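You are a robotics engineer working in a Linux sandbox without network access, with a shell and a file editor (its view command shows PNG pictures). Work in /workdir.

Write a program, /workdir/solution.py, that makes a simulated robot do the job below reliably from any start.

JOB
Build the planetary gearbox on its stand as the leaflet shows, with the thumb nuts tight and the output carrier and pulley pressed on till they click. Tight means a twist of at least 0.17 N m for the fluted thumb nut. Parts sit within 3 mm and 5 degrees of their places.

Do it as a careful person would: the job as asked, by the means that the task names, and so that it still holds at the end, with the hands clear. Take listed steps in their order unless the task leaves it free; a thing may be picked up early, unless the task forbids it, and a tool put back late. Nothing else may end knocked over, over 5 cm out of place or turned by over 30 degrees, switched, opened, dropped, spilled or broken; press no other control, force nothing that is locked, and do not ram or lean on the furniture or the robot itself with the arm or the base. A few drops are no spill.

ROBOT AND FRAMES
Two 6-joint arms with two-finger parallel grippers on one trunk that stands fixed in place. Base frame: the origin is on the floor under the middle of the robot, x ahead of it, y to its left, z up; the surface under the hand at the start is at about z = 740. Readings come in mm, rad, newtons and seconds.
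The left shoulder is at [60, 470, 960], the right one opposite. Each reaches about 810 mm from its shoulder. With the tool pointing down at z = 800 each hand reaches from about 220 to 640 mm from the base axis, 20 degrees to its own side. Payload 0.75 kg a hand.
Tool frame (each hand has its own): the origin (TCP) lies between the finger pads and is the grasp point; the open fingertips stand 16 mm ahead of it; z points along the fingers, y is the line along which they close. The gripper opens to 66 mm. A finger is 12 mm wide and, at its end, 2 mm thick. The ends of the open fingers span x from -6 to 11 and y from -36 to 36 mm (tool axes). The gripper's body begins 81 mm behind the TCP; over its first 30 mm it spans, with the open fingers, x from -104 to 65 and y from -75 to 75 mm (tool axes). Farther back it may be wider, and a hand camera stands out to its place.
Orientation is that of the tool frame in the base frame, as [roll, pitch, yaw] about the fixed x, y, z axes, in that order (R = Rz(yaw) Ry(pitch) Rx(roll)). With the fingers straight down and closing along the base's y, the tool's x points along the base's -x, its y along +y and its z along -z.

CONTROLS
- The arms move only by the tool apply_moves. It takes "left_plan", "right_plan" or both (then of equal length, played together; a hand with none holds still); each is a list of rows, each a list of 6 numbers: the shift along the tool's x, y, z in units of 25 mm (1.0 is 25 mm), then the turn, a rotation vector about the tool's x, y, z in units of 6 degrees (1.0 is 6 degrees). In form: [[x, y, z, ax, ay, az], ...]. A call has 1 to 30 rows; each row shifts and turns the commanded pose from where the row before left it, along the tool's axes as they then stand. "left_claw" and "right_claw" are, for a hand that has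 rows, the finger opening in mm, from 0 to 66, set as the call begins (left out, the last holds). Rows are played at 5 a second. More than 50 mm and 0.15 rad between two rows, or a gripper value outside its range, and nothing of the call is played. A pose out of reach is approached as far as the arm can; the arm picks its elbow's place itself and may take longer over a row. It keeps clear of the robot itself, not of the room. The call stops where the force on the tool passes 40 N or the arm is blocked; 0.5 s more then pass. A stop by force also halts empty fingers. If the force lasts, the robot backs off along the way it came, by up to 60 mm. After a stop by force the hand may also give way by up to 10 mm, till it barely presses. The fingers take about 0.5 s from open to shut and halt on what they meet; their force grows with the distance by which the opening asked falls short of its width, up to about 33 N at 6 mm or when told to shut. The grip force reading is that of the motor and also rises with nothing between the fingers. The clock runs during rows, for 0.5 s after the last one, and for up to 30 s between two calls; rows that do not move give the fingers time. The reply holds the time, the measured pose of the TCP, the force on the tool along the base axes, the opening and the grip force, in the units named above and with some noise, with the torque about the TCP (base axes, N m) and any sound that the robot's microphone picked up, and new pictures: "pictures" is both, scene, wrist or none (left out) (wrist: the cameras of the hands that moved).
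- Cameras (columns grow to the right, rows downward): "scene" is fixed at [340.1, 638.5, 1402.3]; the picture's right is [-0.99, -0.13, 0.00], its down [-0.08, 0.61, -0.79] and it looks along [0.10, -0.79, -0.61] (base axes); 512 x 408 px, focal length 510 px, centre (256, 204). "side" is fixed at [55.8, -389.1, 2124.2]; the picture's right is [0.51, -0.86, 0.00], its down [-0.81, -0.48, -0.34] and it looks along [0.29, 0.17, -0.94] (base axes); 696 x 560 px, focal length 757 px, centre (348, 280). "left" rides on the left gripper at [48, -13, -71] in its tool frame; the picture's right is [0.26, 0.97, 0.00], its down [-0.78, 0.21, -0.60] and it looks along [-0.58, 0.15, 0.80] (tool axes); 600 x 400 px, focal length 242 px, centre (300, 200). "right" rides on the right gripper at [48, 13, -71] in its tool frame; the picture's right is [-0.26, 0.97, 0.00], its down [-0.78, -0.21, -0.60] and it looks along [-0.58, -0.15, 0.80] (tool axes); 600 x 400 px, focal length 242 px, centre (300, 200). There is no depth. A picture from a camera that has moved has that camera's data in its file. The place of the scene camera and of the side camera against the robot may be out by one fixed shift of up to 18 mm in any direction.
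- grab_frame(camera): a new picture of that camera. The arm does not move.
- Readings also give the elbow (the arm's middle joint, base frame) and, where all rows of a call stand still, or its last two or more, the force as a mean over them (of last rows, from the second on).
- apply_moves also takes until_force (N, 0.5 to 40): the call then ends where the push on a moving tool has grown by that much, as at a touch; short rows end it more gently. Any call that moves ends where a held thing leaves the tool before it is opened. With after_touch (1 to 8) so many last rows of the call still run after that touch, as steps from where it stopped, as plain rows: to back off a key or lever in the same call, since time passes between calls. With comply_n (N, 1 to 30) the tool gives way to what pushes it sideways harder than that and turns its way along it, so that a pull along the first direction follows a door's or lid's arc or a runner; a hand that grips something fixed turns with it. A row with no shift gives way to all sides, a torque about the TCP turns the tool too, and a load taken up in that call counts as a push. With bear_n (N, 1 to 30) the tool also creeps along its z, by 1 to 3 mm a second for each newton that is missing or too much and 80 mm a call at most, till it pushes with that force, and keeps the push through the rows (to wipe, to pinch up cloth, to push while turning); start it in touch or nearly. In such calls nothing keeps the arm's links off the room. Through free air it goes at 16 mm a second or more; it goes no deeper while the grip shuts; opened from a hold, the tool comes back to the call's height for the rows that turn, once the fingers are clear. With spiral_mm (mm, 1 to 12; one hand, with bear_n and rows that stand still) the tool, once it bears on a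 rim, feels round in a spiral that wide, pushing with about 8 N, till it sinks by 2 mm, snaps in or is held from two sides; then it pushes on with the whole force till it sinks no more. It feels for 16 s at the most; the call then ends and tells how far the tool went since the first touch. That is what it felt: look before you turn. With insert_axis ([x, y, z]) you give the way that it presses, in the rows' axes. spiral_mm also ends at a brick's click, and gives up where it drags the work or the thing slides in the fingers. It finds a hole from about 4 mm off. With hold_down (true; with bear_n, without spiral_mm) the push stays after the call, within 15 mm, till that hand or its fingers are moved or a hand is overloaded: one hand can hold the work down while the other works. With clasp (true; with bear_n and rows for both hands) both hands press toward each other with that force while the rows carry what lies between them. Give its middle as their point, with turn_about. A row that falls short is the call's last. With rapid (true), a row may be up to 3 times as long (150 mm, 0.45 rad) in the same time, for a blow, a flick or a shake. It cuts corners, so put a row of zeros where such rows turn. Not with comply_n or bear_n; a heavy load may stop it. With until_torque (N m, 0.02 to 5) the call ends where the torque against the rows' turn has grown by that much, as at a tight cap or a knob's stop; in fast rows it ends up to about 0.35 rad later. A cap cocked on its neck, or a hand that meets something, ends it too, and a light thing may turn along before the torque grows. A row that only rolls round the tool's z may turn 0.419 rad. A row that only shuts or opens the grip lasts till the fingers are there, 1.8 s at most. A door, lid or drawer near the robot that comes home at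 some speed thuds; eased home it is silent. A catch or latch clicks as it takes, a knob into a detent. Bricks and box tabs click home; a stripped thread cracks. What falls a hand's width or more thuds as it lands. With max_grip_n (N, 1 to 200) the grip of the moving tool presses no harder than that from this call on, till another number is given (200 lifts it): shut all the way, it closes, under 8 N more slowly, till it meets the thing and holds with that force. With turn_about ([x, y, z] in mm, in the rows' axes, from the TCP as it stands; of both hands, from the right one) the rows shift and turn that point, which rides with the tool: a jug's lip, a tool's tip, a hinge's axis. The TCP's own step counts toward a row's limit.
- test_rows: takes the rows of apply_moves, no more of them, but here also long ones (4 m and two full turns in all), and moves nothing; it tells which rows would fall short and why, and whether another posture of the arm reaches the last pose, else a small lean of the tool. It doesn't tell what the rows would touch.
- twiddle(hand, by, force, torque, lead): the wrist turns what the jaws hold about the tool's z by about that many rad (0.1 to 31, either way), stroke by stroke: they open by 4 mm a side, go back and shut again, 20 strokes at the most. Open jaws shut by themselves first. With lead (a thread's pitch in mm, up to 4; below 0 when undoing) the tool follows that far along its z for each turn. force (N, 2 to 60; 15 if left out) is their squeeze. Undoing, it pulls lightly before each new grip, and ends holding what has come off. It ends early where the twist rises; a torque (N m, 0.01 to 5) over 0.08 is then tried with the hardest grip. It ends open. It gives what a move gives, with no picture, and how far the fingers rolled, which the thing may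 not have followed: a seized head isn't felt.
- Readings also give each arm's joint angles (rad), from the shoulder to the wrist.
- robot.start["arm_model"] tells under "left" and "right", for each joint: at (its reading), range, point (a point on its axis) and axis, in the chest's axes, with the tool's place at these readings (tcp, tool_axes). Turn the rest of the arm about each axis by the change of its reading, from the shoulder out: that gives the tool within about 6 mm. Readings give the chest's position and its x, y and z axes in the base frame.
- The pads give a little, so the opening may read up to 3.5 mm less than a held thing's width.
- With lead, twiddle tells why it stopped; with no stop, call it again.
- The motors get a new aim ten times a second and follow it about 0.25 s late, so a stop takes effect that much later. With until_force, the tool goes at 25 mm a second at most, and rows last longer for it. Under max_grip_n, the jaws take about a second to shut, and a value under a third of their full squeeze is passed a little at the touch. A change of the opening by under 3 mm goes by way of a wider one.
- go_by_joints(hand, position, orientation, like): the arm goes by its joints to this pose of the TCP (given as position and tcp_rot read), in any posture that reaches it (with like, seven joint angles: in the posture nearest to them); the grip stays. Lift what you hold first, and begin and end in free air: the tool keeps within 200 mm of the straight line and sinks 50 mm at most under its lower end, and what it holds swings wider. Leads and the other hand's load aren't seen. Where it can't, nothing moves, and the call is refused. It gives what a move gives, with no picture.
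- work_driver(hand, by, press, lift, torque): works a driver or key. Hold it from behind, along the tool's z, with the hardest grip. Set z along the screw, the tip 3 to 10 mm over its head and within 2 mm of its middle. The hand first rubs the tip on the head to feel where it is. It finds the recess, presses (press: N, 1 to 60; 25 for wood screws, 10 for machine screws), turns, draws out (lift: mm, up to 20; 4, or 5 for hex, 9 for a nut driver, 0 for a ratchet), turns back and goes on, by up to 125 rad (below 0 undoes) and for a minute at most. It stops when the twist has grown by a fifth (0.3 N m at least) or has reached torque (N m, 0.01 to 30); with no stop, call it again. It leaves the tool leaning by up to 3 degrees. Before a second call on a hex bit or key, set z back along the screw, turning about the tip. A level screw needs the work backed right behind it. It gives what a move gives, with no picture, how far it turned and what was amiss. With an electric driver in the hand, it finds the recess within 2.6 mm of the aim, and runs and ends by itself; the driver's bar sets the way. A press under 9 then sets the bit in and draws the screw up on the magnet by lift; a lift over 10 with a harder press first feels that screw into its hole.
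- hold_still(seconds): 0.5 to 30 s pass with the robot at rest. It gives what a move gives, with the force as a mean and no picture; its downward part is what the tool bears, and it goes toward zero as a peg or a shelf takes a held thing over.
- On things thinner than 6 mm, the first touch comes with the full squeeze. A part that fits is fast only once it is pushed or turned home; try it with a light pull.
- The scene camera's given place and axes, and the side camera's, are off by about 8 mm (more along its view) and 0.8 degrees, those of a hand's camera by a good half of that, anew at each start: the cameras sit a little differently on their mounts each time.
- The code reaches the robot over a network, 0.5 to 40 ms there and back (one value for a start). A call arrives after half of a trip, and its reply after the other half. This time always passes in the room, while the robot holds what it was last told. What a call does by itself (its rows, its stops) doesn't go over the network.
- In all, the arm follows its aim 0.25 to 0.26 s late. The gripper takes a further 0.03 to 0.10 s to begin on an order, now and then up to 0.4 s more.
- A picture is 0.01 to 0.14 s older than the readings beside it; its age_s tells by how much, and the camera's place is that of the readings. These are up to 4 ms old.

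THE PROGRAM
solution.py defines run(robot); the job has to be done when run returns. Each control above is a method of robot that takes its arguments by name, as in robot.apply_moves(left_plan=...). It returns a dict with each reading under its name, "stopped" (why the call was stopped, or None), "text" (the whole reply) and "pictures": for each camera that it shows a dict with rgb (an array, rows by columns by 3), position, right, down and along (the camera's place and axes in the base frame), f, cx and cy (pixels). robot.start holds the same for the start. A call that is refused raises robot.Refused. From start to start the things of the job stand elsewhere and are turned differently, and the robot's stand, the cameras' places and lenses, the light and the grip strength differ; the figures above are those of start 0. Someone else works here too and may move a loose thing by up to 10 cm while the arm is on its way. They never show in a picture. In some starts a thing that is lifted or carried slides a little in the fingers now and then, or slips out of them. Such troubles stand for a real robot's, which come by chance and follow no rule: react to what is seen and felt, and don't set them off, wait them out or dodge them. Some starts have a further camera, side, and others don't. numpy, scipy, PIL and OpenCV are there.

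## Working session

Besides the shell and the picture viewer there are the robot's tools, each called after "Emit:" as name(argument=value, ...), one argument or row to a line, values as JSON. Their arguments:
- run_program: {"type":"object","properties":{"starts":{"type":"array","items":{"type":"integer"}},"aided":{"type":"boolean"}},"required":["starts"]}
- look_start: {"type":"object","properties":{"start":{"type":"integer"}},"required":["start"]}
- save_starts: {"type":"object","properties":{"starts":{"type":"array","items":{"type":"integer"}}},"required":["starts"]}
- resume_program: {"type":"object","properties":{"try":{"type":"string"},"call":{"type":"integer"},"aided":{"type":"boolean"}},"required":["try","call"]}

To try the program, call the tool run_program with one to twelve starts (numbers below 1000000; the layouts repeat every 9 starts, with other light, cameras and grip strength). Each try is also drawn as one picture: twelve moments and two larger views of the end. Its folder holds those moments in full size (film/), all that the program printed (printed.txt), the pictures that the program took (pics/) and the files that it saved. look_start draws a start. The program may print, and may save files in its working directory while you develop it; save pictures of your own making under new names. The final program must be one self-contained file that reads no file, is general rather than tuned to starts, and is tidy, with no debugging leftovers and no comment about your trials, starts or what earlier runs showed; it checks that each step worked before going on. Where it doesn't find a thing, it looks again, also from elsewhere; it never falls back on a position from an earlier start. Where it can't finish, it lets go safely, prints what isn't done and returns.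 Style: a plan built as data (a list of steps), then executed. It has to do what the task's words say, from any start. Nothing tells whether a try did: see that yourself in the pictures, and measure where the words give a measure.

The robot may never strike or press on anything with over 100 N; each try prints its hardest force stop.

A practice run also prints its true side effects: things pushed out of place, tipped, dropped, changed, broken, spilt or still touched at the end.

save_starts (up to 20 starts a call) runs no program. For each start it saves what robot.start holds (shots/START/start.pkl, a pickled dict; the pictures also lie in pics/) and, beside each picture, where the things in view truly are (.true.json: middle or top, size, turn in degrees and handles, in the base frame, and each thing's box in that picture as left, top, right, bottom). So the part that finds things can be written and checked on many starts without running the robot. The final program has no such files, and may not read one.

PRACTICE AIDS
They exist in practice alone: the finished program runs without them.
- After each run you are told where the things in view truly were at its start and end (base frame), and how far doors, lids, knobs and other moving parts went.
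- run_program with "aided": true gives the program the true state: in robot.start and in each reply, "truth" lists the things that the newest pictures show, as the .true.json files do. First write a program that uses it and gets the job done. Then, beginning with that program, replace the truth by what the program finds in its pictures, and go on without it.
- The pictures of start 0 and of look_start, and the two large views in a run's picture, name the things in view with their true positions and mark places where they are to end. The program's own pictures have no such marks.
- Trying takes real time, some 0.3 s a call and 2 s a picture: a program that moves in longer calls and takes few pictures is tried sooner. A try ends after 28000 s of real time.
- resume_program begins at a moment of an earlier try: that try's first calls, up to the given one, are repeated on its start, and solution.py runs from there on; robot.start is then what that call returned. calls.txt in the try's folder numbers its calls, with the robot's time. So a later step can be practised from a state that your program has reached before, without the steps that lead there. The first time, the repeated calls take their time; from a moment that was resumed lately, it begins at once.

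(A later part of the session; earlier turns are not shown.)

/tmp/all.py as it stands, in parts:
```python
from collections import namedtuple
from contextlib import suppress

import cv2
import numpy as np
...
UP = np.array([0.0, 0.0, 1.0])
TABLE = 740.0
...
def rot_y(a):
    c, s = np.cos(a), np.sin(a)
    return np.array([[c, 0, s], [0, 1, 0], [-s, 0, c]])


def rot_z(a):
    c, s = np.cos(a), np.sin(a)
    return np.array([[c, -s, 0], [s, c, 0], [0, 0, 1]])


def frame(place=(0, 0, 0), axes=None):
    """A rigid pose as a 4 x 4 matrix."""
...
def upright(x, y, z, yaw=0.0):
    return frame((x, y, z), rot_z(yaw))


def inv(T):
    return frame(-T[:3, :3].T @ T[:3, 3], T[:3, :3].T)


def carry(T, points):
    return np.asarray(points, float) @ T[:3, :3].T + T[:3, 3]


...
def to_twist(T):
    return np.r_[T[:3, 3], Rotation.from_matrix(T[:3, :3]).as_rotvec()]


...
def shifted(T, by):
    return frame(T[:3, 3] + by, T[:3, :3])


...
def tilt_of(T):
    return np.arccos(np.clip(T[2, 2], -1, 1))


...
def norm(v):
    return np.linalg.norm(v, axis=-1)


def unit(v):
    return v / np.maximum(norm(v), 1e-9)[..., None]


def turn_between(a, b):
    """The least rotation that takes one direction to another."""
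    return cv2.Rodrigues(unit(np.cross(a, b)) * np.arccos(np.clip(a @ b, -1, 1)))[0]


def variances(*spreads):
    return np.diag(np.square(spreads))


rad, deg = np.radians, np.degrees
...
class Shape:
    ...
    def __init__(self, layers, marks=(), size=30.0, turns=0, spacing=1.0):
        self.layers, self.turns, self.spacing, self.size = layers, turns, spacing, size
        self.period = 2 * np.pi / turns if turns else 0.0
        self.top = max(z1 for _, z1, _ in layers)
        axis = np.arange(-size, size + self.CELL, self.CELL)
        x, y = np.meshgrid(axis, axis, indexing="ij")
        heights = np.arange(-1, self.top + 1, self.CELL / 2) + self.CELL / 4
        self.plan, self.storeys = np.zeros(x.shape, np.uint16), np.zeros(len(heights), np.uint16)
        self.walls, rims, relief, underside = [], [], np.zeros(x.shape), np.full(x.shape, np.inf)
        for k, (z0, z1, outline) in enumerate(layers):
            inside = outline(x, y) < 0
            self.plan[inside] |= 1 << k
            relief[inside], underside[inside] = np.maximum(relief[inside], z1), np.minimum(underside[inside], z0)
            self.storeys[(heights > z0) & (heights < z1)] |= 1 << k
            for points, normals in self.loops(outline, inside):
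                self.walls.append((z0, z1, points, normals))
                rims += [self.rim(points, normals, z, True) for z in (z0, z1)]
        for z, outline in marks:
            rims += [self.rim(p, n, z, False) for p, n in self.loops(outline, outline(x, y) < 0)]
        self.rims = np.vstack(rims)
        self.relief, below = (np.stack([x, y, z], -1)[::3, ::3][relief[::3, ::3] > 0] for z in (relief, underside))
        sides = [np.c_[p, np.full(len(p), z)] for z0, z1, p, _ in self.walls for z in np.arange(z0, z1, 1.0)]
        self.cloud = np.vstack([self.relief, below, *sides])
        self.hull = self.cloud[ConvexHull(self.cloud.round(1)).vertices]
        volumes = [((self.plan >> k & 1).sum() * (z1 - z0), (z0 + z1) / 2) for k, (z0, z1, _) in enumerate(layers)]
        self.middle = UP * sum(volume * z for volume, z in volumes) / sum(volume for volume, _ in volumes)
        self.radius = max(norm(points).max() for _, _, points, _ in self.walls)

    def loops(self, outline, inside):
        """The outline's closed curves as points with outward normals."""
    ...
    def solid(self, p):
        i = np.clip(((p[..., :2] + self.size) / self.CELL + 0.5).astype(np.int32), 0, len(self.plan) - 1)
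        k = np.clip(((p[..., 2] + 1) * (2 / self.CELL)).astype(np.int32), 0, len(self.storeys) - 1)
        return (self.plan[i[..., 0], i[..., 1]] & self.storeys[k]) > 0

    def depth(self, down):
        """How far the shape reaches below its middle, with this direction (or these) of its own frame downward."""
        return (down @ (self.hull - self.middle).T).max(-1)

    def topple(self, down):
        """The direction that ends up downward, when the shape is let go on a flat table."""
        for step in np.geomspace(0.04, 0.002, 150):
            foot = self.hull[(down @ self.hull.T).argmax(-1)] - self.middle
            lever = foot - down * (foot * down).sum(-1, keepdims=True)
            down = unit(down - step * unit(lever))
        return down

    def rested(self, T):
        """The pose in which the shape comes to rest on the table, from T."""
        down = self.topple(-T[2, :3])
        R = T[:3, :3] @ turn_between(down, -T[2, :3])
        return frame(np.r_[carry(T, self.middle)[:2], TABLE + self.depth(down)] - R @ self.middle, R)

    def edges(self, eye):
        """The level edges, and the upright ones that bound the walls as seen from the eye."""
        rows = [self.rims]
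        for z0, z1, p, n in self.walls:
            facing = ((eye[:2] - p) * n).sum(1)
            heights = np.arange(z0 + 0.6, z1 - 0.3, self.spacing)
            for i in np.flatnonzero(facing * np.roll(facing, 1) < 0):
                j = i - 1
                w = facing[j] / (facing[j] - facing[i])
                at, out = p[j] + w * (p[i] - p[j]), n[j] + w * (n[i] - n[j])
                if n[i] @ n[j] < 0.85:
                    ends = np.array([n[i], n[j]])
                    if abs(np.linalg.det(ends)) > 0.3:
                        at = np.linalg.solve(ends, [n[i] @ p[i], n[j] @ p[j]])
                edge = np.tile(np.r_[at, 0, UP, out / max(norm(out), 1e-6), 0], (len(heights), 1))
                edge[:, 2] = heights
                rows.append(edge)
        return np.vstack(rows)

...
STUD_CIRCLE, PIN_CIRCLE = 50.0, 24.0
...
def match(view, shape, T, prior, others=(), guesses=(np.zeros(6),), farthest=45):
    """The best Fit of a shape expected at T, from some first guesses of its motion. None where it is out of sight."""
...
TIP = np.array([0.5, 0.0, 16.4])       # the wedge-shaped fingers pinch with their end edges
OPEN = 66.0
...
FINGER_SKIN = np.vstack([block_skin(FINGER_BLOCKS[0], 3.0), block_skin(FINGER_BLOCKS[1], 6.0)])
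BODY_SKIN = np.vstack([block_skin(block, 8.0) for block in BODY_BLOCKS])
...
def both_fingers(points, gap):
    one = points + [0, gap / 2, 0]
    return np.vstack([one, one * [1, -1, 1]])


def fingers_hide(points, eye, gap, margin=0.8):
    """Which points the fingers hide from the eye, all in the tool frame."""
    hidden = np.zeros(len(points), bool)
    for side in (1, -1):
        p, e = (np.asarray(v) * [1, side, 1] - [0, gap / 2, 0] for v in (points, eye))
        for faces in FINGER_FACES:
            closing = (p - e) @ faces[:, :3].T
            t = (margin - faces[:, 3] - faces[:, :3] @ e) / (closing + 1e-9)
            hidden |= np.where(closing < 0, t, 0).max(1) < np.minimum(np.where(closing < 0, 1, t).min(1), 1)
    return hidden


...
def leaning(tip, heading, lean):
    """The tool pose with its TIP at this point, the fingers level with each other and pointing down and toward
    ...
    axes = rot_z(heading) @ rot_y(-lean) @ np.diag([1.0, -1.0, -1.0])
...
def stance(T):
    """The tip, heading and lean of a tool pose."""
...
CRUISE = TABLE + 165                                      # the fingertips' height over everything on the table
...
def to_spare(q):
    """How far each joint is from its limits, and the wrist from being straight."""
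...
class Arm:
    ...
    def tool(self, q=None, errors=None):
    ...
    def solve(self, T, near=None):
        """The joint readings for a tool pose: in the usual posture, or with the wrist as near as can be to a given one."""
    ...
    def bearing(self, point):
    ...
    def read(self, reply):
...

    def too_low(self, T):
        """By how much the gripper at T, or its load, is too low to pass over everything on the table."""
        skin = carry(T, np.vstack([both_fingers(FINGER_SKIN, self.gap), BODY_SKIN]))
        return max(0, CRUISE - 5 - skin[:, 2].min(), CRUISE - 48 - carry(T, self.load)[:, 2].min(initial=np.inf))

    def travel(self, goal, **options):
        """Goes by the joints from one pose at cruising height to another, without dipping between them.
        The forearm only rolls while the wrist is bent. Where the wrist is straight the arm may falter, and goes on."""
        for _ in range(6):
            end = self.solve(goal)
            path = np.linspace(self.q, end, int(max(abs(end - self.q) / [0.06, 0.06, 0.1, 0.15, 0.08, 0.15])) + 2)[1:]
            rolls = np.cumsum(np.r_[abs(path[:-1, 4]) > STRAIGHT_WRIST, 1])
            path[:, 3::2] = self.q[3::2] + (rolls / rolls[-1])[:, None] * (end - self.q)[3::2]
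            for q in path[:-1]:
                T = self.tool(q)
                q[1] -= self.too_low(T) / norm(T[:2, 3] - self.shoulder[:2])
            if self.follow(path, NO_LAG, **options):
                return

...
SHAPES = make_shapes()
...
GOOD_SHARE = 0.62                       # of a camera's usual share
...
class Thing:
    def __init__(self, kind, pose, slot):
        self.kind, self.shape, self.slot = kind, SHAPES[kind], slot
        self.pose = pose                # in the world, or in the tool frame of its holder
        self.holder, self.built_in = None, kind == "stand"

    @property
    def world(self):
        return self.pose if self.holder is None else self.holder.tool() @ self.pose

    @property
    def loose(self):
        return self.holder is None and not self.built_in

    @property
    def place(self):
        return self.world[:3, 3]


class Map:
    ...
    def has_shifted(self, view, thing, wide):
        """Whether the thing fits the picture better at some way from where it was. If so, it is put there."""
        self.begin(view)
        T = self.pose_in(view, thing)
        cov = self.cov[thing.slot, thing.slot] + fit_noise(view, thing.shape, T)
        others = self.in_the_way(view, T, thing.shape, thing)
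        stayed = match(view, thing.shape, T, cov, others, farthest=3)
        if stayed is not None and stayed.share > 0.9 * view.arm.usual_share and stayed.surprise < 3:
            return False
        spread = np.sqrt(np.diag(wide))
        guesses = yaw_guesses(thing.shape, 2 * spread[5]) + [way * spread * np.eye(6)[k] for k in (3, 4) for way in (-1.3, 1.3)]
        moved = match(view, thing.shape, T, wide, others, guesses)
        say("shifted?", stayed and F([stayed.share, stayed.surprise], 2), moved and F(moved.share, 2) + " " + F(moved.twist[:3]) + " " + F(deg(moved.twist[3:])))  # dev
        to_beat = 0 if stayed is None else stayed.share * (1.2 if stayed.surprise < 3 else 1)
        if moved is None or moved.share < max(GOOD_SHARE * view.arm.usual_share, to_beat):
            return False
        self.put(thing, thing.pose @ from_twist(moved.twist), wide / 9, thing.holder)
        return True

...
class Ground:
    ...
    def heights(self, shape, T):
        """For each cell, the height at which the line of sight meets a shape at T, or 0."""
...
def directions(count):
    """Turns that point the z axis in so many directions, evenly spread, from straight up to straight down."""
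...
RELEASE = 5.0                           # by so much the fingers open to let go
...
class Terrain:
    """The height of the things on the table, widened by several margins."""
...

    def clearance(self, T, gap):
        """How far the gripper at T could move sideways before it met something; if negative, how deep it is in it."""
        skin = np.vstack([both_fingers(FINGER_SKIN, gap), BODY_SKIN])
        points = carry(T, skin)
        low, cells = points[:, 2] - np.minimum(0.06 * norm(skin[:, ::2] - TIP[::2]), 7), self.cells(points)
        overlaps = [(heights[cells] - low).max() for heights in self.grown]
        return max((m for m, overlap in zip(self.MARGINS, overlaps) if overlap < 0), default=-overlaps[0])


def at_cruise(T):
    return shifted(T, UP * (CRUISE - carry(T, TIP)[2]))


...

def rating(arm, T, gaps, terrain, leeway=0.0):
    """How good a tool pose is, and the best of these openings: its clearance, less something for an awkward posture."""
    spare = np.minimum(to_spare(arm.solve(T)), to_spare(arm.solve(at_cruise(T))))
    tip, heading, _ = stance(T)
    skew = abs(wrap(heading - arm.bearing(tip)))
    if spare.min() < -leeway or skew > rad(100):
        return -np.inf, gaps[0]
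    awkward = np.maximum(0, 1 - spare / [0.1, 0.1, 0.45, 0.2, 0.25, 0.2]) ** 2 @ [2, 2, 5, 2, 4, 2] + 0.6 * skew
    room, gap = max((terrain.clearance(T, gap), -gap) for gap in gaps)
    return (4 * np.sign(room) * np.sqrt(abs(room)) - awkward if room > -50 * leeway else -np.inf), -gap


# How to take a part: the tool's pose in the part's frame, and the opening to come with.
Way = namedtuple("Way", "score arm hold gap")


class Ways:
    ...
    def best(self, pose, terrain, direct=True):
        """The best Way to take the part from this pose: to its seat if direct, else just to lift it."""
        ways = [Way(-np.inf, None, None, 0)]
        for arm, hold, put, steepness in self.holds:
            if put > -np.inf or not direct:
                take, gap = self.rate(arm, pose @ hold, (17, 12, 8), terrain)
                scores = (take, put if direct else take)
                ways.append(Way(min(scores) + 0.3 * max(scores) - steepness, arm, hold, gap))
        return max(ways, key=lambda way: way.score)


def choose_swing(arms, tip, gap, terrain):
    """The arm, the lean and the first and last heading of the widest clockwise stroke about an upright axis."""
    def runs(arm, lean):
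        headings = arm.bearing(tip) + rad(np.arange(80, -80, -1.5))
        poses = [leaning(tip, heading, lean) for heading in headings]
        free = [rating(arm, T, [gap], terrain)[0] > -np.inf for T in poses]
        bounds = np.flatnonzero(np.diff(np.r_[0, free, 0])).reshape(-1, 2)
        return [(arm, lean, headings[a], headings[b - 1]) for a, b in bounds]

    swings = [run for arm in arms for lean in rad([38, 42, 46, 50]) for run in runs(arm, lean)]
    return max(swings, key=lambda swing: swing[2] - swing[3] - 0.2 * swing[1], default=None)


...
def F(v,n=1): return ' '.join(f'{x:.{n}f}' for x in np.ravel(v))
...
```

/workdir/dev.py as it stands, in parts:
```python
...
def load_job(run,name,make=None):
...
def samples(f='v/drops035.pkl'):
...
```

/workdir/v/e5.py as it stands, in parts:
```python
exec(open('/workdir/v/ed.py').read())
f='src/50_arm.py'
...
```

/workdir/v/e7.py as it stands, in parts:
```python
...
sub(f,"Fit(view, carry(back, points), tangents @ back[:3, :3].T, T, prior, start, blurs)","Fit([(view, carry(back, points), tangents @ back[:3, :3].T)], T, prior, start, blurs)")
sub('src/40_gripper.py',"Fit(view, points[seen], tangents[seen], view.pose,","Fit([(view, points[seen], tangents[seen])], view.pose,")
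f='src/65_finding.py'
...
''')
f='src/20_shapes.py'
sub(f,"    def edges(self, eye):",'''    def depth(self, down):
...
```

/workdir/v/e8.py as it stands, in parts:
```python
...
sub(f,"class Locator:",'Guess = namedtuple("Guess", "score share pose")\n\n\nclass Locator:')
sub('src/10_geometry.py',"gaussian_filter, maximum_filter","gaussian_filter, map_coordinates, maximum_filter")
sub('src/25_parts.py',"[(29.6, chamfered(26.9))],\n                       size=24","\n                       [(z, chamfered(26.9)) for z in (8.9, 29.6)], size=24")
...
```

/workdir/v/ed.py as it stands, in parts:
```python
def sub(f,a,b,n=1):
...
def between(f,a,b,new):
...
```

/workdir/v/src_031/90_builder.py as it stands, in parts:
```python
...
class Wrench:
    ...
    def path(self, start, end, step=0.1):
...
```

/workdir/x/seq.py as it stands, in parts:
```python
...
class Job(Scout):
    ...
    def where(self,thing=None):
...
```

```bash
cd /workdir && cat v/ed.py; cp -r src v/src_036pre; cat > /tmp/e1.py <<'EOF'
exec(open('/workdir/v/ed.py').read())
# ---- shapes
sub('10_geometry','from contextlib import suppress\n','from contextlib import suppress\nfrom itertools import product\n')
sub('10_geometry','''def variances(''','''def angle_between(a, b):
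    return np.arccos(np.clip((a * b).sum(-1), -1, 1))


def turned_about(point, R):
    """The motion that turns about a point."""
    return frame(point - R @ point, R)


def variances(''')
sub('10_geometry','np.arccos(np.clip(a @ b, -1, 1)))[0]','angle_between(a, b))[0]')
sub('20_shapes','''        self.radius = max(norm(points).max() for _, _, points, _ in self.walls)
''','''        self.radius = max(norm(points).max() for _, _, points, _ in self.walls)
        self.reversible = len(layers) == 1
''')
sub('20_shapes','''    def edges(self, eye):''','''    def heights(self, T):
        """Of the shape's lowest and highest point, at T."""
        z = carry(T, self.hull)[:, 2]
        return z.min(), z.max()

    def edges(self, eye):''')
# ---- arm
sub('50_arm','''    def too_low(self, T):
        """By how much the gripper at T, or its load, is too low to pass over everything on the table."""
        skin = carry(T, np.vstack([both_fingers(FINGER_SKIN, self.gap), BODY_SKIN]))
        return max(0, CRUISE - 5 - skin[:, 2].min(), CRUISE - 48 - carry(T, self.load)[:, 2].min(initial=np.inf))
''','''    def too_low(self, T):
        """By how much the gripper at T, or its load, is too low to pass over everything on the table."""
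        lowest = [carry(T, points)[:, 2].min(initial=np.inf) for points in (gripper_skin(self.gap), self.load)]
        return max(0, CRUISE - 5 - lowest[0], CRUISE - 48 - lowest[1])

    def rise(self):
        for _ in range(3):
            short = self.too_low(self.tool())
            if short < 10 or self.line(shifted(self.tool(), UP * (short + 5))):
                break
''')
sub('50_arm','end = self.solve(goal)\n','end = self.solve(shifted(goal, UP * self.too_low(goal)))\n')
sub('40_gripper','''def fingers_hide(''','''def gripper_skin(gap):
    return np.vstack([both_fingers(FINGER_SKIN, gap), BODY_SKIN])


def berth(skin):
    """How much room to leave under these points of the gripper, as the hand may lean a little otherwise than planned."""
    return np.minimum(0.06 * norm(skin[:, ::2] - TIP[::2]), 7)


def fingers_hide(''')
# ---- map
sub('60_map','''        moved = match(view, thing.shape, T, wide, others, guesses)
''','''        if thing.holder is not None and (stayed is None or stayed.share < GOOD_SHARE * view.arm.usual_share):
            swings = [turned_about(TIP, rot_y(angle)) for angle in rad(np.arange(-90, 91, 10))]
            guesses += [to_twist(inv(thing.pose) @ swing @ thing.pose) for swing in swings]
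        moved = match(view, thing.shape, T, wide, others, guesses)
''')
sub('60_map','''    @property
    def place(self):
        return self.world[:3, 3]
''','''    @property
    def place(self):
        return self.world[:3, 3]

    @property
    def middle(self):
        return carry(self.world, self.shape.middle)

    @property
    def standing(self):
        """Whether it stands on the table, the right way up."""
        return self.holder is None and tilt_of(self.pose) < rad(5) and abs(self.place[2] - TABLE) < 3
''')
# ---- planner
between('70_planner','    def clearance(self, T, gap):','def at_cruise','''    def overlaps(self, T, gap):
        """How deep the gripper at T is in the things, for each margin."""
        skin = gripper_skin(gap)
        points = carry(T, skin)
        low, cells = points[:, 2] - berth(skin), self.cells(points)
        return [(heights[cells] - low).max() for heights in self.grown]

    def clearance(self, T, gap):
        """How far the gripper at T could move sideways before it met something; if negative, how deep it is in it."""
        overlaps = self.overlaps(T, gap)
        return max((m for m, overlap in zip(self.MARGINS, overlaps) if overlap < 0), default=-overlaps[0])


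''')
sub('70_planner','def rating(arm, T, gaps, terrain, leeway=0.0):','def rating(arm, T, gaps, terrain, leeway=0.0, askew=rad(100)):')
sub('70_planner','skew > rad(100)','skew > askew')
sub('70_planner','''# How to take a part: the tool's pose in the part's frame, and the opening to come with.
Way = namedtuple("Way", "score arm hold gap")
''','''# How to take a part: the tool's pose in the part's frame, the opening to come with, and the part's width
# along the line that will lie between the fingers.
Way = namedtuple("Way", "score arm hold gap width line")
NO_WAY = Way(-np.inf, None, None, 0, 0, None)
''')
sub('70_planner','ways = [Way(-np.inf, None, None, 0)]','ways = [NO_WAY]')
sub('70_planner','- steepness, arm, hold, gap))','- steepness, arm, hold, gap, self.width, hold[:3, 1]))')
sub('70_planner','def choose_swing(','''# All the places where a part can be pinched: so many of them on a circle, its radius and height,
# the lines along which the fingers may close there, and the part's width.
ROUND = [rot_z(angle)[:, 0] for angle in rad(np.arange(0, 180, 15))]
RADIAL, TANGENT, AXIAL, SQUARE, DIAGONAL = ROUND[:1], ROUND[6:7], [UP], ROUND[::6], ROUND[3::6]
GEAR_GRIPS = [(1, 0, 14.5, ROUND, 14.6), (1, 0, 5, ROUND, 27), (6, 5.5, 9.3, AXIAL, 18.6), (12, 11, 4.9, AXIAL, 9.8)]
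GRIPS = {"motor": [(1, 0, 47, ROUND, 4.8), (1, 0, 56, ROUND, 4.8), (1, 0, 19, SQUARE, 42.2), (1, 0, 30, SQUARE, 42.2),
                   (8, 16, 18.9, AXIAL, 37.8)],
         "ring": [(24, 39.4, 16.5, RADIAL, 9.4), (3, 51, 6, TANGENT, 16), (3, 51, 15, TANGENT, 16), (12, 39, 10.4, AXIAL, 20.9)],
         "carrier": [(4, PIN_CIRCLE, 13, ROUND, 6.8), (4, PIN_CIRCLE, 24, ROUND, 6.8), (1, 0, 2.5, DIAGONAL, 49.2),
                     (8, 16, 2.5, AXIAL, 4.9)],
         "sun": GEAR_GRIPS,
         "planet": GEAR_GRIPS,
         "output": [(1, 0, 18, ROUND, 9.9), (1, 0, 32, ROUND, 9.9), (1, 0, 44, ROUND, 9.9), (1, 0, 3.5, DIAGONAL, 49.2),
                    (8, 17, 3.5, AXIAL, 6.9)],
         "bridge": [(1, 0, 30, ROUND, 35.6), (3, STUD_CIRCLE, 7, ROUND, 15.6), (3, STUD_CIRCLE, 19, ROUND, 15.6),
                    (3, 32, 22.8, TANGENT, 16), (3, 32, 22.8, AXIAL, 6)],
         "nut": [(1, 0, 9, ROUND, 23), (6, 5, 7.3, AXIAL, 14.7)],
         "bearing": [(1, 0, 3.9, ROUND, 25.5), (8, 8, 3.9, AXIAL, 7.8)],
         "collar": [(1, 0, 3.6, ROUND, 16.8), (8, 5, 3.6, AXIAL, 7.3)],
         "pulley": [(1, 0, 9, ROUND, 28), (8, 6, 7.9, AXIAL, 15.8)]}


class Righting:
    """The ways to take a part however it lies, and to set it down nearer to upright."""

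    def __init__(self, arms, kind):
        self.arms, self.shape, self.outlines = arms, SHAPES[kind], {}
        self.grips = [(R @ [radius, 0, height], R @ line, width) for count, radius, height, lines, width in GRIPS[kind]
                      for R in map(rot_z, np.arange(count) * 2 * np.pi / count) for line in lines]
        spread = np.array([R[:, 2] for R in directions(700)])
        self.downs = np.vstack([spread, unit(np.unique(self.shape.topple(spread).round(2), axis=0))])
        rests, self.depths = self.shape.topple(self.downs), self.shape.depth(self.downs)
        tilts = np.arccos(np.clip(abs(rests[:, 2]) if self.shape.reversible else -rests[:, 2], -1, 1))
        worst = np.where(self.downs @ self.downs.T > np.cos(rad(9)), tilts, 0).max(1)
        self.drawbacks = (0.6 * tilts + 0.4 * worst) / rad(25) + angle_between(self.downs, rests) / rad(30)

    def costs(self, hold, width):
        """Of setting the part down with each direction downward. The gripper must come from above and clear the table."""
        if width not in self.outlines:
            skin = gripper_skin(width + RELEASE)
            self.outlines[width] = skin[ConvexHull(skin.round(1)).vertices]
        skin, (_, across, along) = self.outlines[width], (self.downs @ hold[:3, :3]).T
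        reach = (self.downs @ (carry(hold, skin) - self.shape.middle).T + berth(skin)).max(1)
        return np.where((reach < self.depths + 1) & (along > 0.3), self.drawbacks + 2.5 * abs(across), np.inf)

    def settings(self, hold, width):
        """The costs and poses, about the origin, in which a held part may be set down and the hand be lifted off it."""
        costs, spot = self.costs(hold, width), Terrain.CORNER + 300
        while costs.min() < np.inf:
            k = costs.argmin()
            R = turn_between(self.downs[k], unit(1e-6 - UP))
            pose = frame(UP * (TABLE + self.depths[k]) - R @ self.shape.middle, R)
            there = upright(*spot, 0) @ pose
            if Terrain(carry(there, self.shape.cloud), np.zeros(Terrain.SIZE)).clearance(there @ hold, width + RELEASE) > -0.1:
                yield costs[k], pose
            costs[self.downs @ self.downs[k] > np.cos(rad(12))] = np.inf

    def holds(self, pose):
        """Holds from above, square to a grip or somewhat nearer to level, each with the best score that it can get."""
        for (point, line, width), side, slant in product(self.grips, (1, -1), (0, rad(18))):
            x, y, z = side * pose[:3, :3] @ line
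            slope = np.arcsin(np.clip(z, -1, 1))
            eased = np.clip(slope, -slant, slant)
            if abs(slope - eased) > rad(50) or slant and abs(slope) < rad(4):
                continue
            heading, tip = np.arctan2(-x, y), carry(pose, point)
            roll = turned_about(tip, cv2.Rodrigues(rot_z(heading) @ [slope - eased, 0, 0])[0])
            lever = norm(np.cross(point - self.shape.middle, line))
            for lean in rad([-70, -58, -47, -38, -25, -12, 0, 12, 25, 36, 45, 56, 70]):
                hold = inv(pose) @ roll @ leaning(tip, heading, lean) @ frame(1.5 * UP)
                held = turned_about(point, turn_between(hold[:3, 1], side * line)) @ hold
                cost = min(self.costs(held, width).min(), 12) + abs(eased) / rad(18) + lever / 40
                yield Way(8 - cost, None, hold, 0, width, side * line)

    def best(self, pose, terrain):
        """The best Way to take the part from this pose, so as to right it."""
        best = NO_WAY
        for way, arm in product(sorted(self.holds(pose), key=lambda way: -way.score), self.arms):
            if way.score <= best.score:
                break
            gaps = [min(way.width + spare, OPEN) for spare in (17, 12, 8, 5)]
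            score, gap = rating(arm, pose @ way.hold, gaps, terrain, 0.04, askew=np.pi)
            score = way.score + min(score - 8, 0)
            if score > best.score:
                best = way._replace(score=score, arm=arm, gap=gap)
        return best


def choose_swing(''')
EOF
./py /tmp/e1.py && cat > v/t8.py <<'EOF'
from dev import *
job,L=load_job('034_start18','survey')
S=samples()
for i in map(int,sys.argv[1:]):
    s=S[i]
    if not os.path.exists(f'/tmp/R{i}.pkl'): print(i,'no R');continue
    T=pickle.load(open(f'/tmp/R{i}.pkl','rb'))[0][2];k=s['kind'];t0=time.time()
    ter=Terrain(np.vstack([carry(t.pose,t.shape.cloud) for t in s['map'].things]+[carry(T,SHAPES[k].cloud)]),np.zeros(Terrain.SIZE))
    R=Righting(job.arms,k);t1=time.time();w=R.best(T,ter);t2=time.time()
    o=f"{i} {k} tilt {deg(tilt_of(T)):.0f} at {F(T[:3,3],0)} t {t1-t0:.1f} {t2-t1:.1f} score {w.score:.1f}"
    if w.arm:
        G=T@w.hold;o+=f" {w.arm.side} w {w.width} gap {w.gap} head/lean {F(deg(stance(G)[1:]),0)} roll {deg(np.arcsin(G[2,1])):.0f} room {ter.clearance(G,w.gap):.1f}"
        held=turned_about(carry(w.hold,TIP),turn_between(w.hold[:3,1],w.line))@w.hold
        for n,(c,P) in zip(range(2),R.settings(held,w.width)): o+=f" | {c:.1f} tilt {deg(tilt_of(P)):.0f}->{deg(tilt_of(SHAPES[k].rested(P))):.0f} lean {deg(stance(P@held)[2]):.0f}"
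    print(o);sys.stdout.flush()
EOF
ls /tmp/R*.pkl | wc -l; ./py v/t8.py $(seq 0 22)
```

```text
def sub(f,a,b,n=1):
    s=open(f).read();assert s.count(a)>=1,(f,a);open(f,'w').write(s.replace(a,b,n))
def between(f,a,b,new):
    s=open(f).read();i=s.index(a);j=s.index(b,i);open(f,'w').write(s[:i]+new+s[j:])
22Traceback (most recent call last):
  File "/tmp/e1.py", line 3, in <module>
    sub('10_geometry','from contextlib import suppress\n','from contextlib import suppress\nfrom itertools import product\n')
    ~~~^^^^^^^^^^^^^^^^^^^^^^^^^^^^^^^^^^^^^^^^^^^^^^^^^^^^^^^^^^^^^^^^^^^^^^^^^^^^^^^^^^^^^^^^^^^^^^^^^^^^^^^^^^^^^^^^^^^^^^
  File "<string>", line 2, in sub
FileNotFoundError: [Errno 2] No such file or directory: '10_geometry'
python3.13: can't open file '/workdir/v/t8.py': [Errno 2] No such file or directory
```

```bash
cd /workdir && cat > v/ed.py <<'EOF'
def _p(f): return f if '/' in f else f'/workdir/src/{f}.py'
def sub(f,a,b,n=1):
    f=_p(f);s=open(f).read();assert s.count(a)>=1,(f,a);open(f,'w').write(s.replace(a,b,n))
def between(f,a,b,new):
    f=_p(f);s=open(f).read();i=s.index(a);j=s.index(b,i);open(f,'w').write(s[:i]+new+s[j:])
EOF
./py /tmp/e1.py && cat > v/t8.py <<'EOF'
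from dev import *
job,L=load_job('034_start18','survey')
S=samples()
for i in map(int,sys.argv[1:]):
    s=S[i]
    if not os.path.exists(f'/tmp/R{i}.pkl'): print(i,'no R');continue
    T=pickle.load(open(f'/tmp/R{i}.pkl','rb'))[0][2];k=s['kind'];t0=time.time()
    ter=Terrain(np.vstack([carry(t.pose,t.shape.cloud) for t in s['map'].things]+[carry(T,SHAPES[k].cloud)]),np.zeros(Terrain.SIZE))
    R=Righting(job.arms,k);t1=time.time();w=R.best(T,ter);t2=time.time()
    o=f"{i} {k} tilt {deg(tilt_of(T)):.0f} at {F(T[:3,3],0)} t {t1-t0:.1f} {t2-t1:.1f} score {w.score:.1f}"
    if w.arm:
        G=T@w.hold;o+=f" {w.arm.side} w {w.width} gap {w.gap} head/lean {F(deg(stance(G)[1:]),0)} roll {deg(np.arcsin(G[2,1])):.0f} room {ter.clearance(G,w.gap):.1f}"
        held=turned_about(carry(w.hold,TIP),turn_between(w.hold[:3,1],w.line))@w.hold
        for n,(c,P) in zip(range(2),R.settings(held,w.width)): o+=f" | {c:.1f} tilt {deg(tilt_of(P)):.0f}->{deg(tilt_of(SHAPES[k].rested(P))):.0f} lean {deg(stance(P@held)[2]):.0f}"
    print(o);sys.stdout.flush()
EOF
./py v/t8.py $(seq 0 22)
```

```text
0 motor tilt 90 at 556 -86 771 t 0.2 0.7 score 7.1 right w 4.8 gap 21.8 head/lean 2 37 roll -11 room 6.0 | 0.0 tilt 0->0 lean -54 | 0.5 tilt 14->0 lean -40
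1 ring tilt 0 at 586 -32 842 t 0.2 0.4 score 7.8 right w 9.4 gap 26.4 head/lean 78 36 roll 0 room 6.0 | 0.0 tilt 0->0 lean 36 | 0.6 tilt 12->0 lean 25
2 carrier tilt 3 at 609 -33 807 t 0.2 1.4 score 7.5 right w 6.8 gap 23.8 head/lean -136 -38 roll -0 room 6.0 | 0.0 tilt 0->0 lean -41 | 0.4 tilt 13->0 lean -54
3 sun tilt 1 at 543 6 746 t 0.2 0.2 score 7.9 left w 27 gap 44 head/lean -23 36 roll -1 room 6.0 | 0.0 tilt 0->0 lean 35 | 0.6 tilt 18->0 lean 17
4 planet tilt 31 at 594 -34 816 t 0.2 1.3 score 6.6 left w 27 gap 44 head/lean -25 56 roll 5 room 6.0 | 1.3 tilt 39->0 lean 48 | 1.7 tilt 51->0 lean 35
5 planet tilt 99 at 577 -27 809 t 0.2 3.1 score 0.2 right w 18.6 gap 26.6 head/lean 99 45 roll 9 room 2.0 | 3.6 tilt 90->90 lean -29 | 3.6 tilt 90->90 lean 16
6 nut tilt 177 at 456 -263 754 t 0.1 0.2 score 4.1 right w 23 gap 40 head/lean 52 36 roll 1 room 6.0 | 3.9 tilt 89->90 lean -52 | 4.3 tilt 104->90 lean -37
7 planet tilt 109 at 569 -19 813 t 0.1 3.4 score -0.8 left w 9.8 gap 17.8 head/lean -19 70 roll 1 room 1.0
8 output tilt 14 at 575 -44 819 t 0.1 0.6 score 7.6 right w 9.9 gap 26.9 head/lean -168 -47 roll 5 room 6.0 | 0.1 tilt 2->0 lean -58 | 0.8 tilt 18->0 lean -43
9 nut tilt 61 at 552 -14 758 t 0.1 0.9 score -inf
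10 bridge tilt 180 at 603 -154 775 t 0.1 0.7 score 5.4 right w 15.6 gap 32.6 head/lean -120 -58 roll -0 room 6.0 | 1.9 tilt 54->0 lean 68 | 2.7 tilt 52->0 lean 71
11 nut tilt 1 at 566 -36 821 t 0.1 0.2 score 8.0 right w 23 gap 40 head/lean -4 45 roll 0 room 6.0 | 0.0 tilt 0->0 lean 44 | 0.7 tilt 17->0 lean 27
12 collar tilt 94 at 721 -72 749 t 0.2 0.7 score -inf
13 bearing tilt 177 at 550 55 748 t 0.1 0.1 score 8.0 left w 25.5 gap 42.5 head/lean -9 25 roll 2 room 6.0 | 0.0 tilt 180->180 lean 24 | 0.5 tilt 167->180 lean 37
14 pulley tilt 55 at 721 108 749 t 0.1 1.2 score -inf
15 no R
16 pulley tilt 5 at 571 -141 740 t 0.1 0.2 score 8.0 right w 28 gap 45 head/lean 49 25 roll 4 room 6.0 | 0.0 tilt 0->0 lean 22 | 0.6 tilt 17->0 lean 6
17 bearing tilt 174 at 659 27 748 t 0.1 0.4 score -inf
18 collar tilt 87 at 606 40 748 t 0.1 0.2 score 8.0 left w 16.8 gap 33.8 head/lean 124 -47 roll -2 room 6.0 | 0.0 tilt 180->180 lean 46 | 0.7 tilt 165->180 lean 31
19 nut tilt 44 at 611 93 745 t 0.1 0.5 score 6.2 left w 23 gap 40 head/lean 31 38 roll 21 room 4.0 | 1.0 tilt 27->0 lean 49 | 1.7 tilt 35->0 lean 43
20 motor tilt 1 at 533 -63 756 t 0.1 0.2 score 8.0 left w 42.2 gap 59.2 head/lean -30 45 roll -1 room 6.0 | 0.0 tilt 0->0 lean 45 | 0.6 tilt 18->0 lean 27
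21 ring tilt 11 at 609 -104 748 t 0.1 1.8 score 3.4 right w 9.4 gap 26.4 head/lean -113 -38 roll 3 room 6.0 | 0.0 tilt 0->0 lean -28 | 0.6 tilt 18->0 lean -46
22 carrier tilt 4 at 592 -54 807 t 0.2 1.4 score 7.5 right w 6.8 gap 23.8 head/lean 15 36 roll -4 room 6.0 | 0.0 tilt 0->0 lean 35 | 0.5 tilt 13->0 lean 48
```

```bash
cd /workdir && cat > /tmp/e2.py <<'EOF'
exec(open('/workdir/v/ed.py').read())
between('70_planner','    def settings(self, hold, width):','    def best(self, pose, terrain):\n        """The best Way to take the part from this pose, so as','''    def settings(self, hold, width):
        """The best few costs and poses, about the origin, in which to set a held part down and lift the hand off it."""
        costs, spot, found = self.costs(hold, width), Terrain.CORNER + 300, []
        while costs.min() < np.inf and len(found) < 8:
            k = costs.argmin()
            R = turn_between(self.downs[k], unit(1e-6 - UP))
            pose = frame(UP * (TABLE + self.depths[k]) - R @ self.shape.middle, R)
            there = upright(*spot, 0) @ pose
            room = Terrain(carry(there, self.shape.cloud), np.zeros(Terrain.SIZE)).clearance(there @ hold, width + RELEASE)
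            found.append((costs[k] + np.clip(-room, 0, 8), pose))
            costs[self.downs @ self.downs[k] > np.cos(rad(12))] = np.inf
        return found

    def holds(self, pose):
        """Holds from above, each with the best score that it can get. The fingers turn a part that lies a little askew."""
        for (point, line, width), side, (slant, swivel) in product(self.grips, (1, -1), self.ASKEW):
            x, y, z = side * pose[:3, :3] @ line
            slope = np.arcsin(np.clip(z, -1, 1))
            eased = np.clip(slope, -slant, slant)
            if abs(slope - eased) > rad(50) or slant and not swivel and abs(slope) < rad(4) or swivel and self.shape.radius > 20:
                continue
            heading, tip = np.arctan2(-x, y) + swivel, carry(pose, point)
            roll = turned_about(tip, cv2.Rodrigues(rot_z(heading) @ [slope - eased, 0, 0])[0])
            drawback = np.hypot(eased, swivel) / rad(18) + norm(np.cross(point - self.shape.middle, line)) / 40
            fingers = both_fingers(FINGER_SKIN, width + 3)
            for lean in self.LEANS:
                hold = inv(pose) @ roll @ leaning(tip, heading, lean) @ frame(1.5 * UP)
                held = turned_about(point, turn_between(hold[:3, 1], side * line)) @ hold
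                if not self.shape.solid(carry(held, fingers)).any():
                    yield Way(8 - min(self.costs(held, width).min(), 12) - drawback, None, hold, 0, width, side * line)

''')
sub('70_planner','''nearer to upright."""

    def __init__''','''nearer to upright."""
    LEANS = rad([-70, -58, -50, -42, -28, -12, 0, 14, 28, 40, 48, 57, 70])
    ASKEW = rad([(0, 0), (18, 0), (18, 20), (18, -20)])

    def __init__''')
EOF
./py /tmp/e2.py && ./py v/t8.py 0 5 7 12 14 17 6 10; cat > /tmp/t.py <<'EOF'
from dev import *
job,L=load_job('034_start18','survey')
a=job.arms[0];p=np.array([659,27,744.]);ter=Terrain(np.zeros((1,3))+700,np.zeros(Terrain.SIZE))
print(F(a.errors,3))
for lean in (42,45,48,50,52,-48,-50,-52):
    T=leaning(p,a.bearing(p)+np.pi*(lean<0),rad(lean));print(lean,F(to_spare(a.solve(T)),2),'|',F(to_spare(a.solve(at_cruise(T))),2),ter.clearance(T,40))
EOF
cp /tmp/t.py v/t9.py; ./py v/t9.py
```

```text
0 motor tilt 90 at 556 -86 771 t 0.2 0.6 score 7.1 right w 4.8 gap 21.8 head/lean 2 28 roll -11 room 6.0 | 0.0 tilt 0->0 lean -62 | 0.5 tilt 14->0 lean -48
5 planet tilt 99 at 577 -27 809 t 0.1 4.6 score 2.9 right w 9.8 gap 26.8 head/lean 79 57 roll 0 room 4.0 | 10.4 tilt 33->0 lean -2 | 9.9 tilt 41->0 lean 38
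7 planet tilt 109 at 569 -19 813 t 0.2 6.9 score -0.8 left w 9.8 gap 21.8 head/lean -19 70 roll 1 room 1.0 | 11.2 tilt 34->0 lean -7 | 11.3 tilt 42->0 lean 34
12 collar tilt 94 at 721 -72 749 t 0.2 2.9 score -inf
14 pulley tilt 55 at 721 108 749 t 0.2 2.6 score -inf
17 bearing tilt 174 at 659 27 748 t 0.2 1.5 score -inf
6 nut tilt 177 at 456 -263 754 t 0.2 1.0 score 4.1 right w 23 gap 40 head/lean 52 40 roll 1 room 6.0 | 3.9 tilt 89->90 lean -48 | 4.3 tilt 104->90 lean -33
10 bridge tilt 180 at 603 -154 775 t 0.4 1.4 score 5.4 right w 15.6 gap 32.6 head/lean -120 -58 roll -0 room 6.0 | 1.9 tilt 54->0 lean 68 | 2.7 tilt 52->0 lean 71
0.009 -0.002 0.005 0.013 0.043 -0.002 -0.008 0.001 0.008 0.008 0.219 -0.261 1.797 0.278 0.082 0.007 0.000 0.000 -0.001
42 2.35 -0.17 -0.05 -0.18 0.48 2.95 | 2.35 -0.01 -0.26 -0.18 0.70 2.95 8
45 2.35 -0.10 0.11 -0.18 0.33 2.95 | 2.35 0.13 0.03 -0.18 0.64 2.95 8
48 2.35 -0.07 0.22 -0.18 0.21 2.95 | 2.35 0.19 0.19 -0.18 0.50 2.95 -0.10270107585779442
50 2.35 -0.05 0.27 -0.18 0.14 2.95 | 2.35 0.22 0.27 -0.18 0.41 2.95 -5.588378928733391
52 2.35 -0.04 0.32 -0.18 0.07 2.95 | 2.35 0.25 0.33 -0.18 0.34 2.95 -11.06846654867013
-48 2.35 -0.07 0.21 -0.18 0.21 -0.19 | 2.35 0.19 0.18 -0.18 0.50 -0.19 -0.4251586038191135
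-50 2.35 -0.05 0.26 -0.18 0.14 -0.19 | 2.35 0.22 0.26 -0.18 0.42 -0.19 -0.6083555449517917
-52 2.35 -0.04 0.31 -0.18 0.07 -0.19 | 2.35 0.24 0.32 -0.18 0.34 -0.19 -0.7840860288538352
```

```bash
cd /workdir && cat > v/t9.py <<'EOF'
import pickle,glob
st=pickle.load(open('shots/0/start.pkl','rb'))
for j in st['arm_model']['right']['joints'] if 'joints' in st['arm_model']['right'] else st['arm_model']['right'].items(): print(j)
import numpy as np
mx=[]
for d in glob.glob('runs/03[45]*'):
    L=pickle.load(open(d+'/log.pkl','rb'))
    for k,kw,o in L:
        for h in('left','right'):
            if h+'_joint angles' in o: mx.append(o[h+'_joint angles'])
print(np.min(mx,0),np.max(mx,0))
EOF
./py v/t9.py; grep -h "STOP" runs/03[45]*/notes.txt | cut -c1-190 | sed 's/^\[[0-9]*\] //' | awk '{$NF="";print}' | sort | uniq -c | sort -rn | head -8
```

```text
('at', [0.43755, -0.12846, 0.0, 1.7921, 0.00175, 1.49034, 0.43529])
('range', [[-3.05433, 3.05433], [-1.81514, 1.22173], [0.0, 0.0], [0.03491, 3.10669], [-3.05433, 3.05433], [-1.8326, 2.19911], [-3.05433, 3.05433]])
('point', [[60.0, -470.0, -48.0], [60.0, -470.0, 0.0], [60.0, -470.0, 0.0], [78.7, -461.2, 305.2], [259.1, -376.9, 286.6], [349.3, -334.7, 277.3], [348.0, -335.1, 172.6]])
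('axis', [[0.0, 0.0, 1.0], [-0.4238, 0.9058, 0.0], [0.0, 0.0, 0.0], [-0.4238, 0.9058, 0.0], [0.9019, 0.4219, -0.0927], [-0.4236, 0.9058, 0.0018], [-0.012, -0.0036, -0.9999]])
('slides', [False, False, False, False, False, False, False])
('tcp', [346.9, -335.4, 77.6])
('tool_axes', [[-0.9999, -0.0013, 0.0113], [-0.0014, 1.0, -0.0036], [-0.0112, -0.0036, -0.9999]])
[-0.651 -0.663  0.     0.028 -2.806 -1.606 -2.779] [1.347 1.236 0.    2.815 2.922 2.211 2.932]
      2 STOP left stopped in row 27 (left hand): the arm was blocked; the commanded pose is now the measured one [] -0.80 0.91 0.03 0.98 1.81 
      1 STOP right stopped in row 9 (right hand): the held thing left the tool; the commanded pose is now the measured one [] 0.71 0.66 1.12 0.12 0.81 
      1 STOP right stopped in row 8 (right hand): the held thing left the tool; the commanded pose is now the measured one [] 0.59 0.86 1.18 0.75 0.47 
      1 STOP right stopped in row 7 (right hand): the held thing left the tool; the commanded pose is now the measured one [] 0.92 0.63 1.31 1.73 -0.30 
      1 STOP right stopped in row 4 (right hand): the held thing left the tool; the commanded pose is now the measured one [] 0.53 0.99 0.89 0.70 0.56 
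      1 STOP right stopped in row 4 (right hand): the held thing left the tool; the commanded pose is now the measured one [] 0.05 0.68 1.24 0.82 0.82 
      1 STOP right stopped in row 3 (right hand): the held thing left the tool; the commanded pose is now the measured one [] 0.98 0.39 1.75 2.13 -0.81 
      1 STOP right stopped in row 2 (right hand): the held thing left the tool; the commanded pose is now the measured one [] 0.59 0.91 1.14 0.76 0.47 
```

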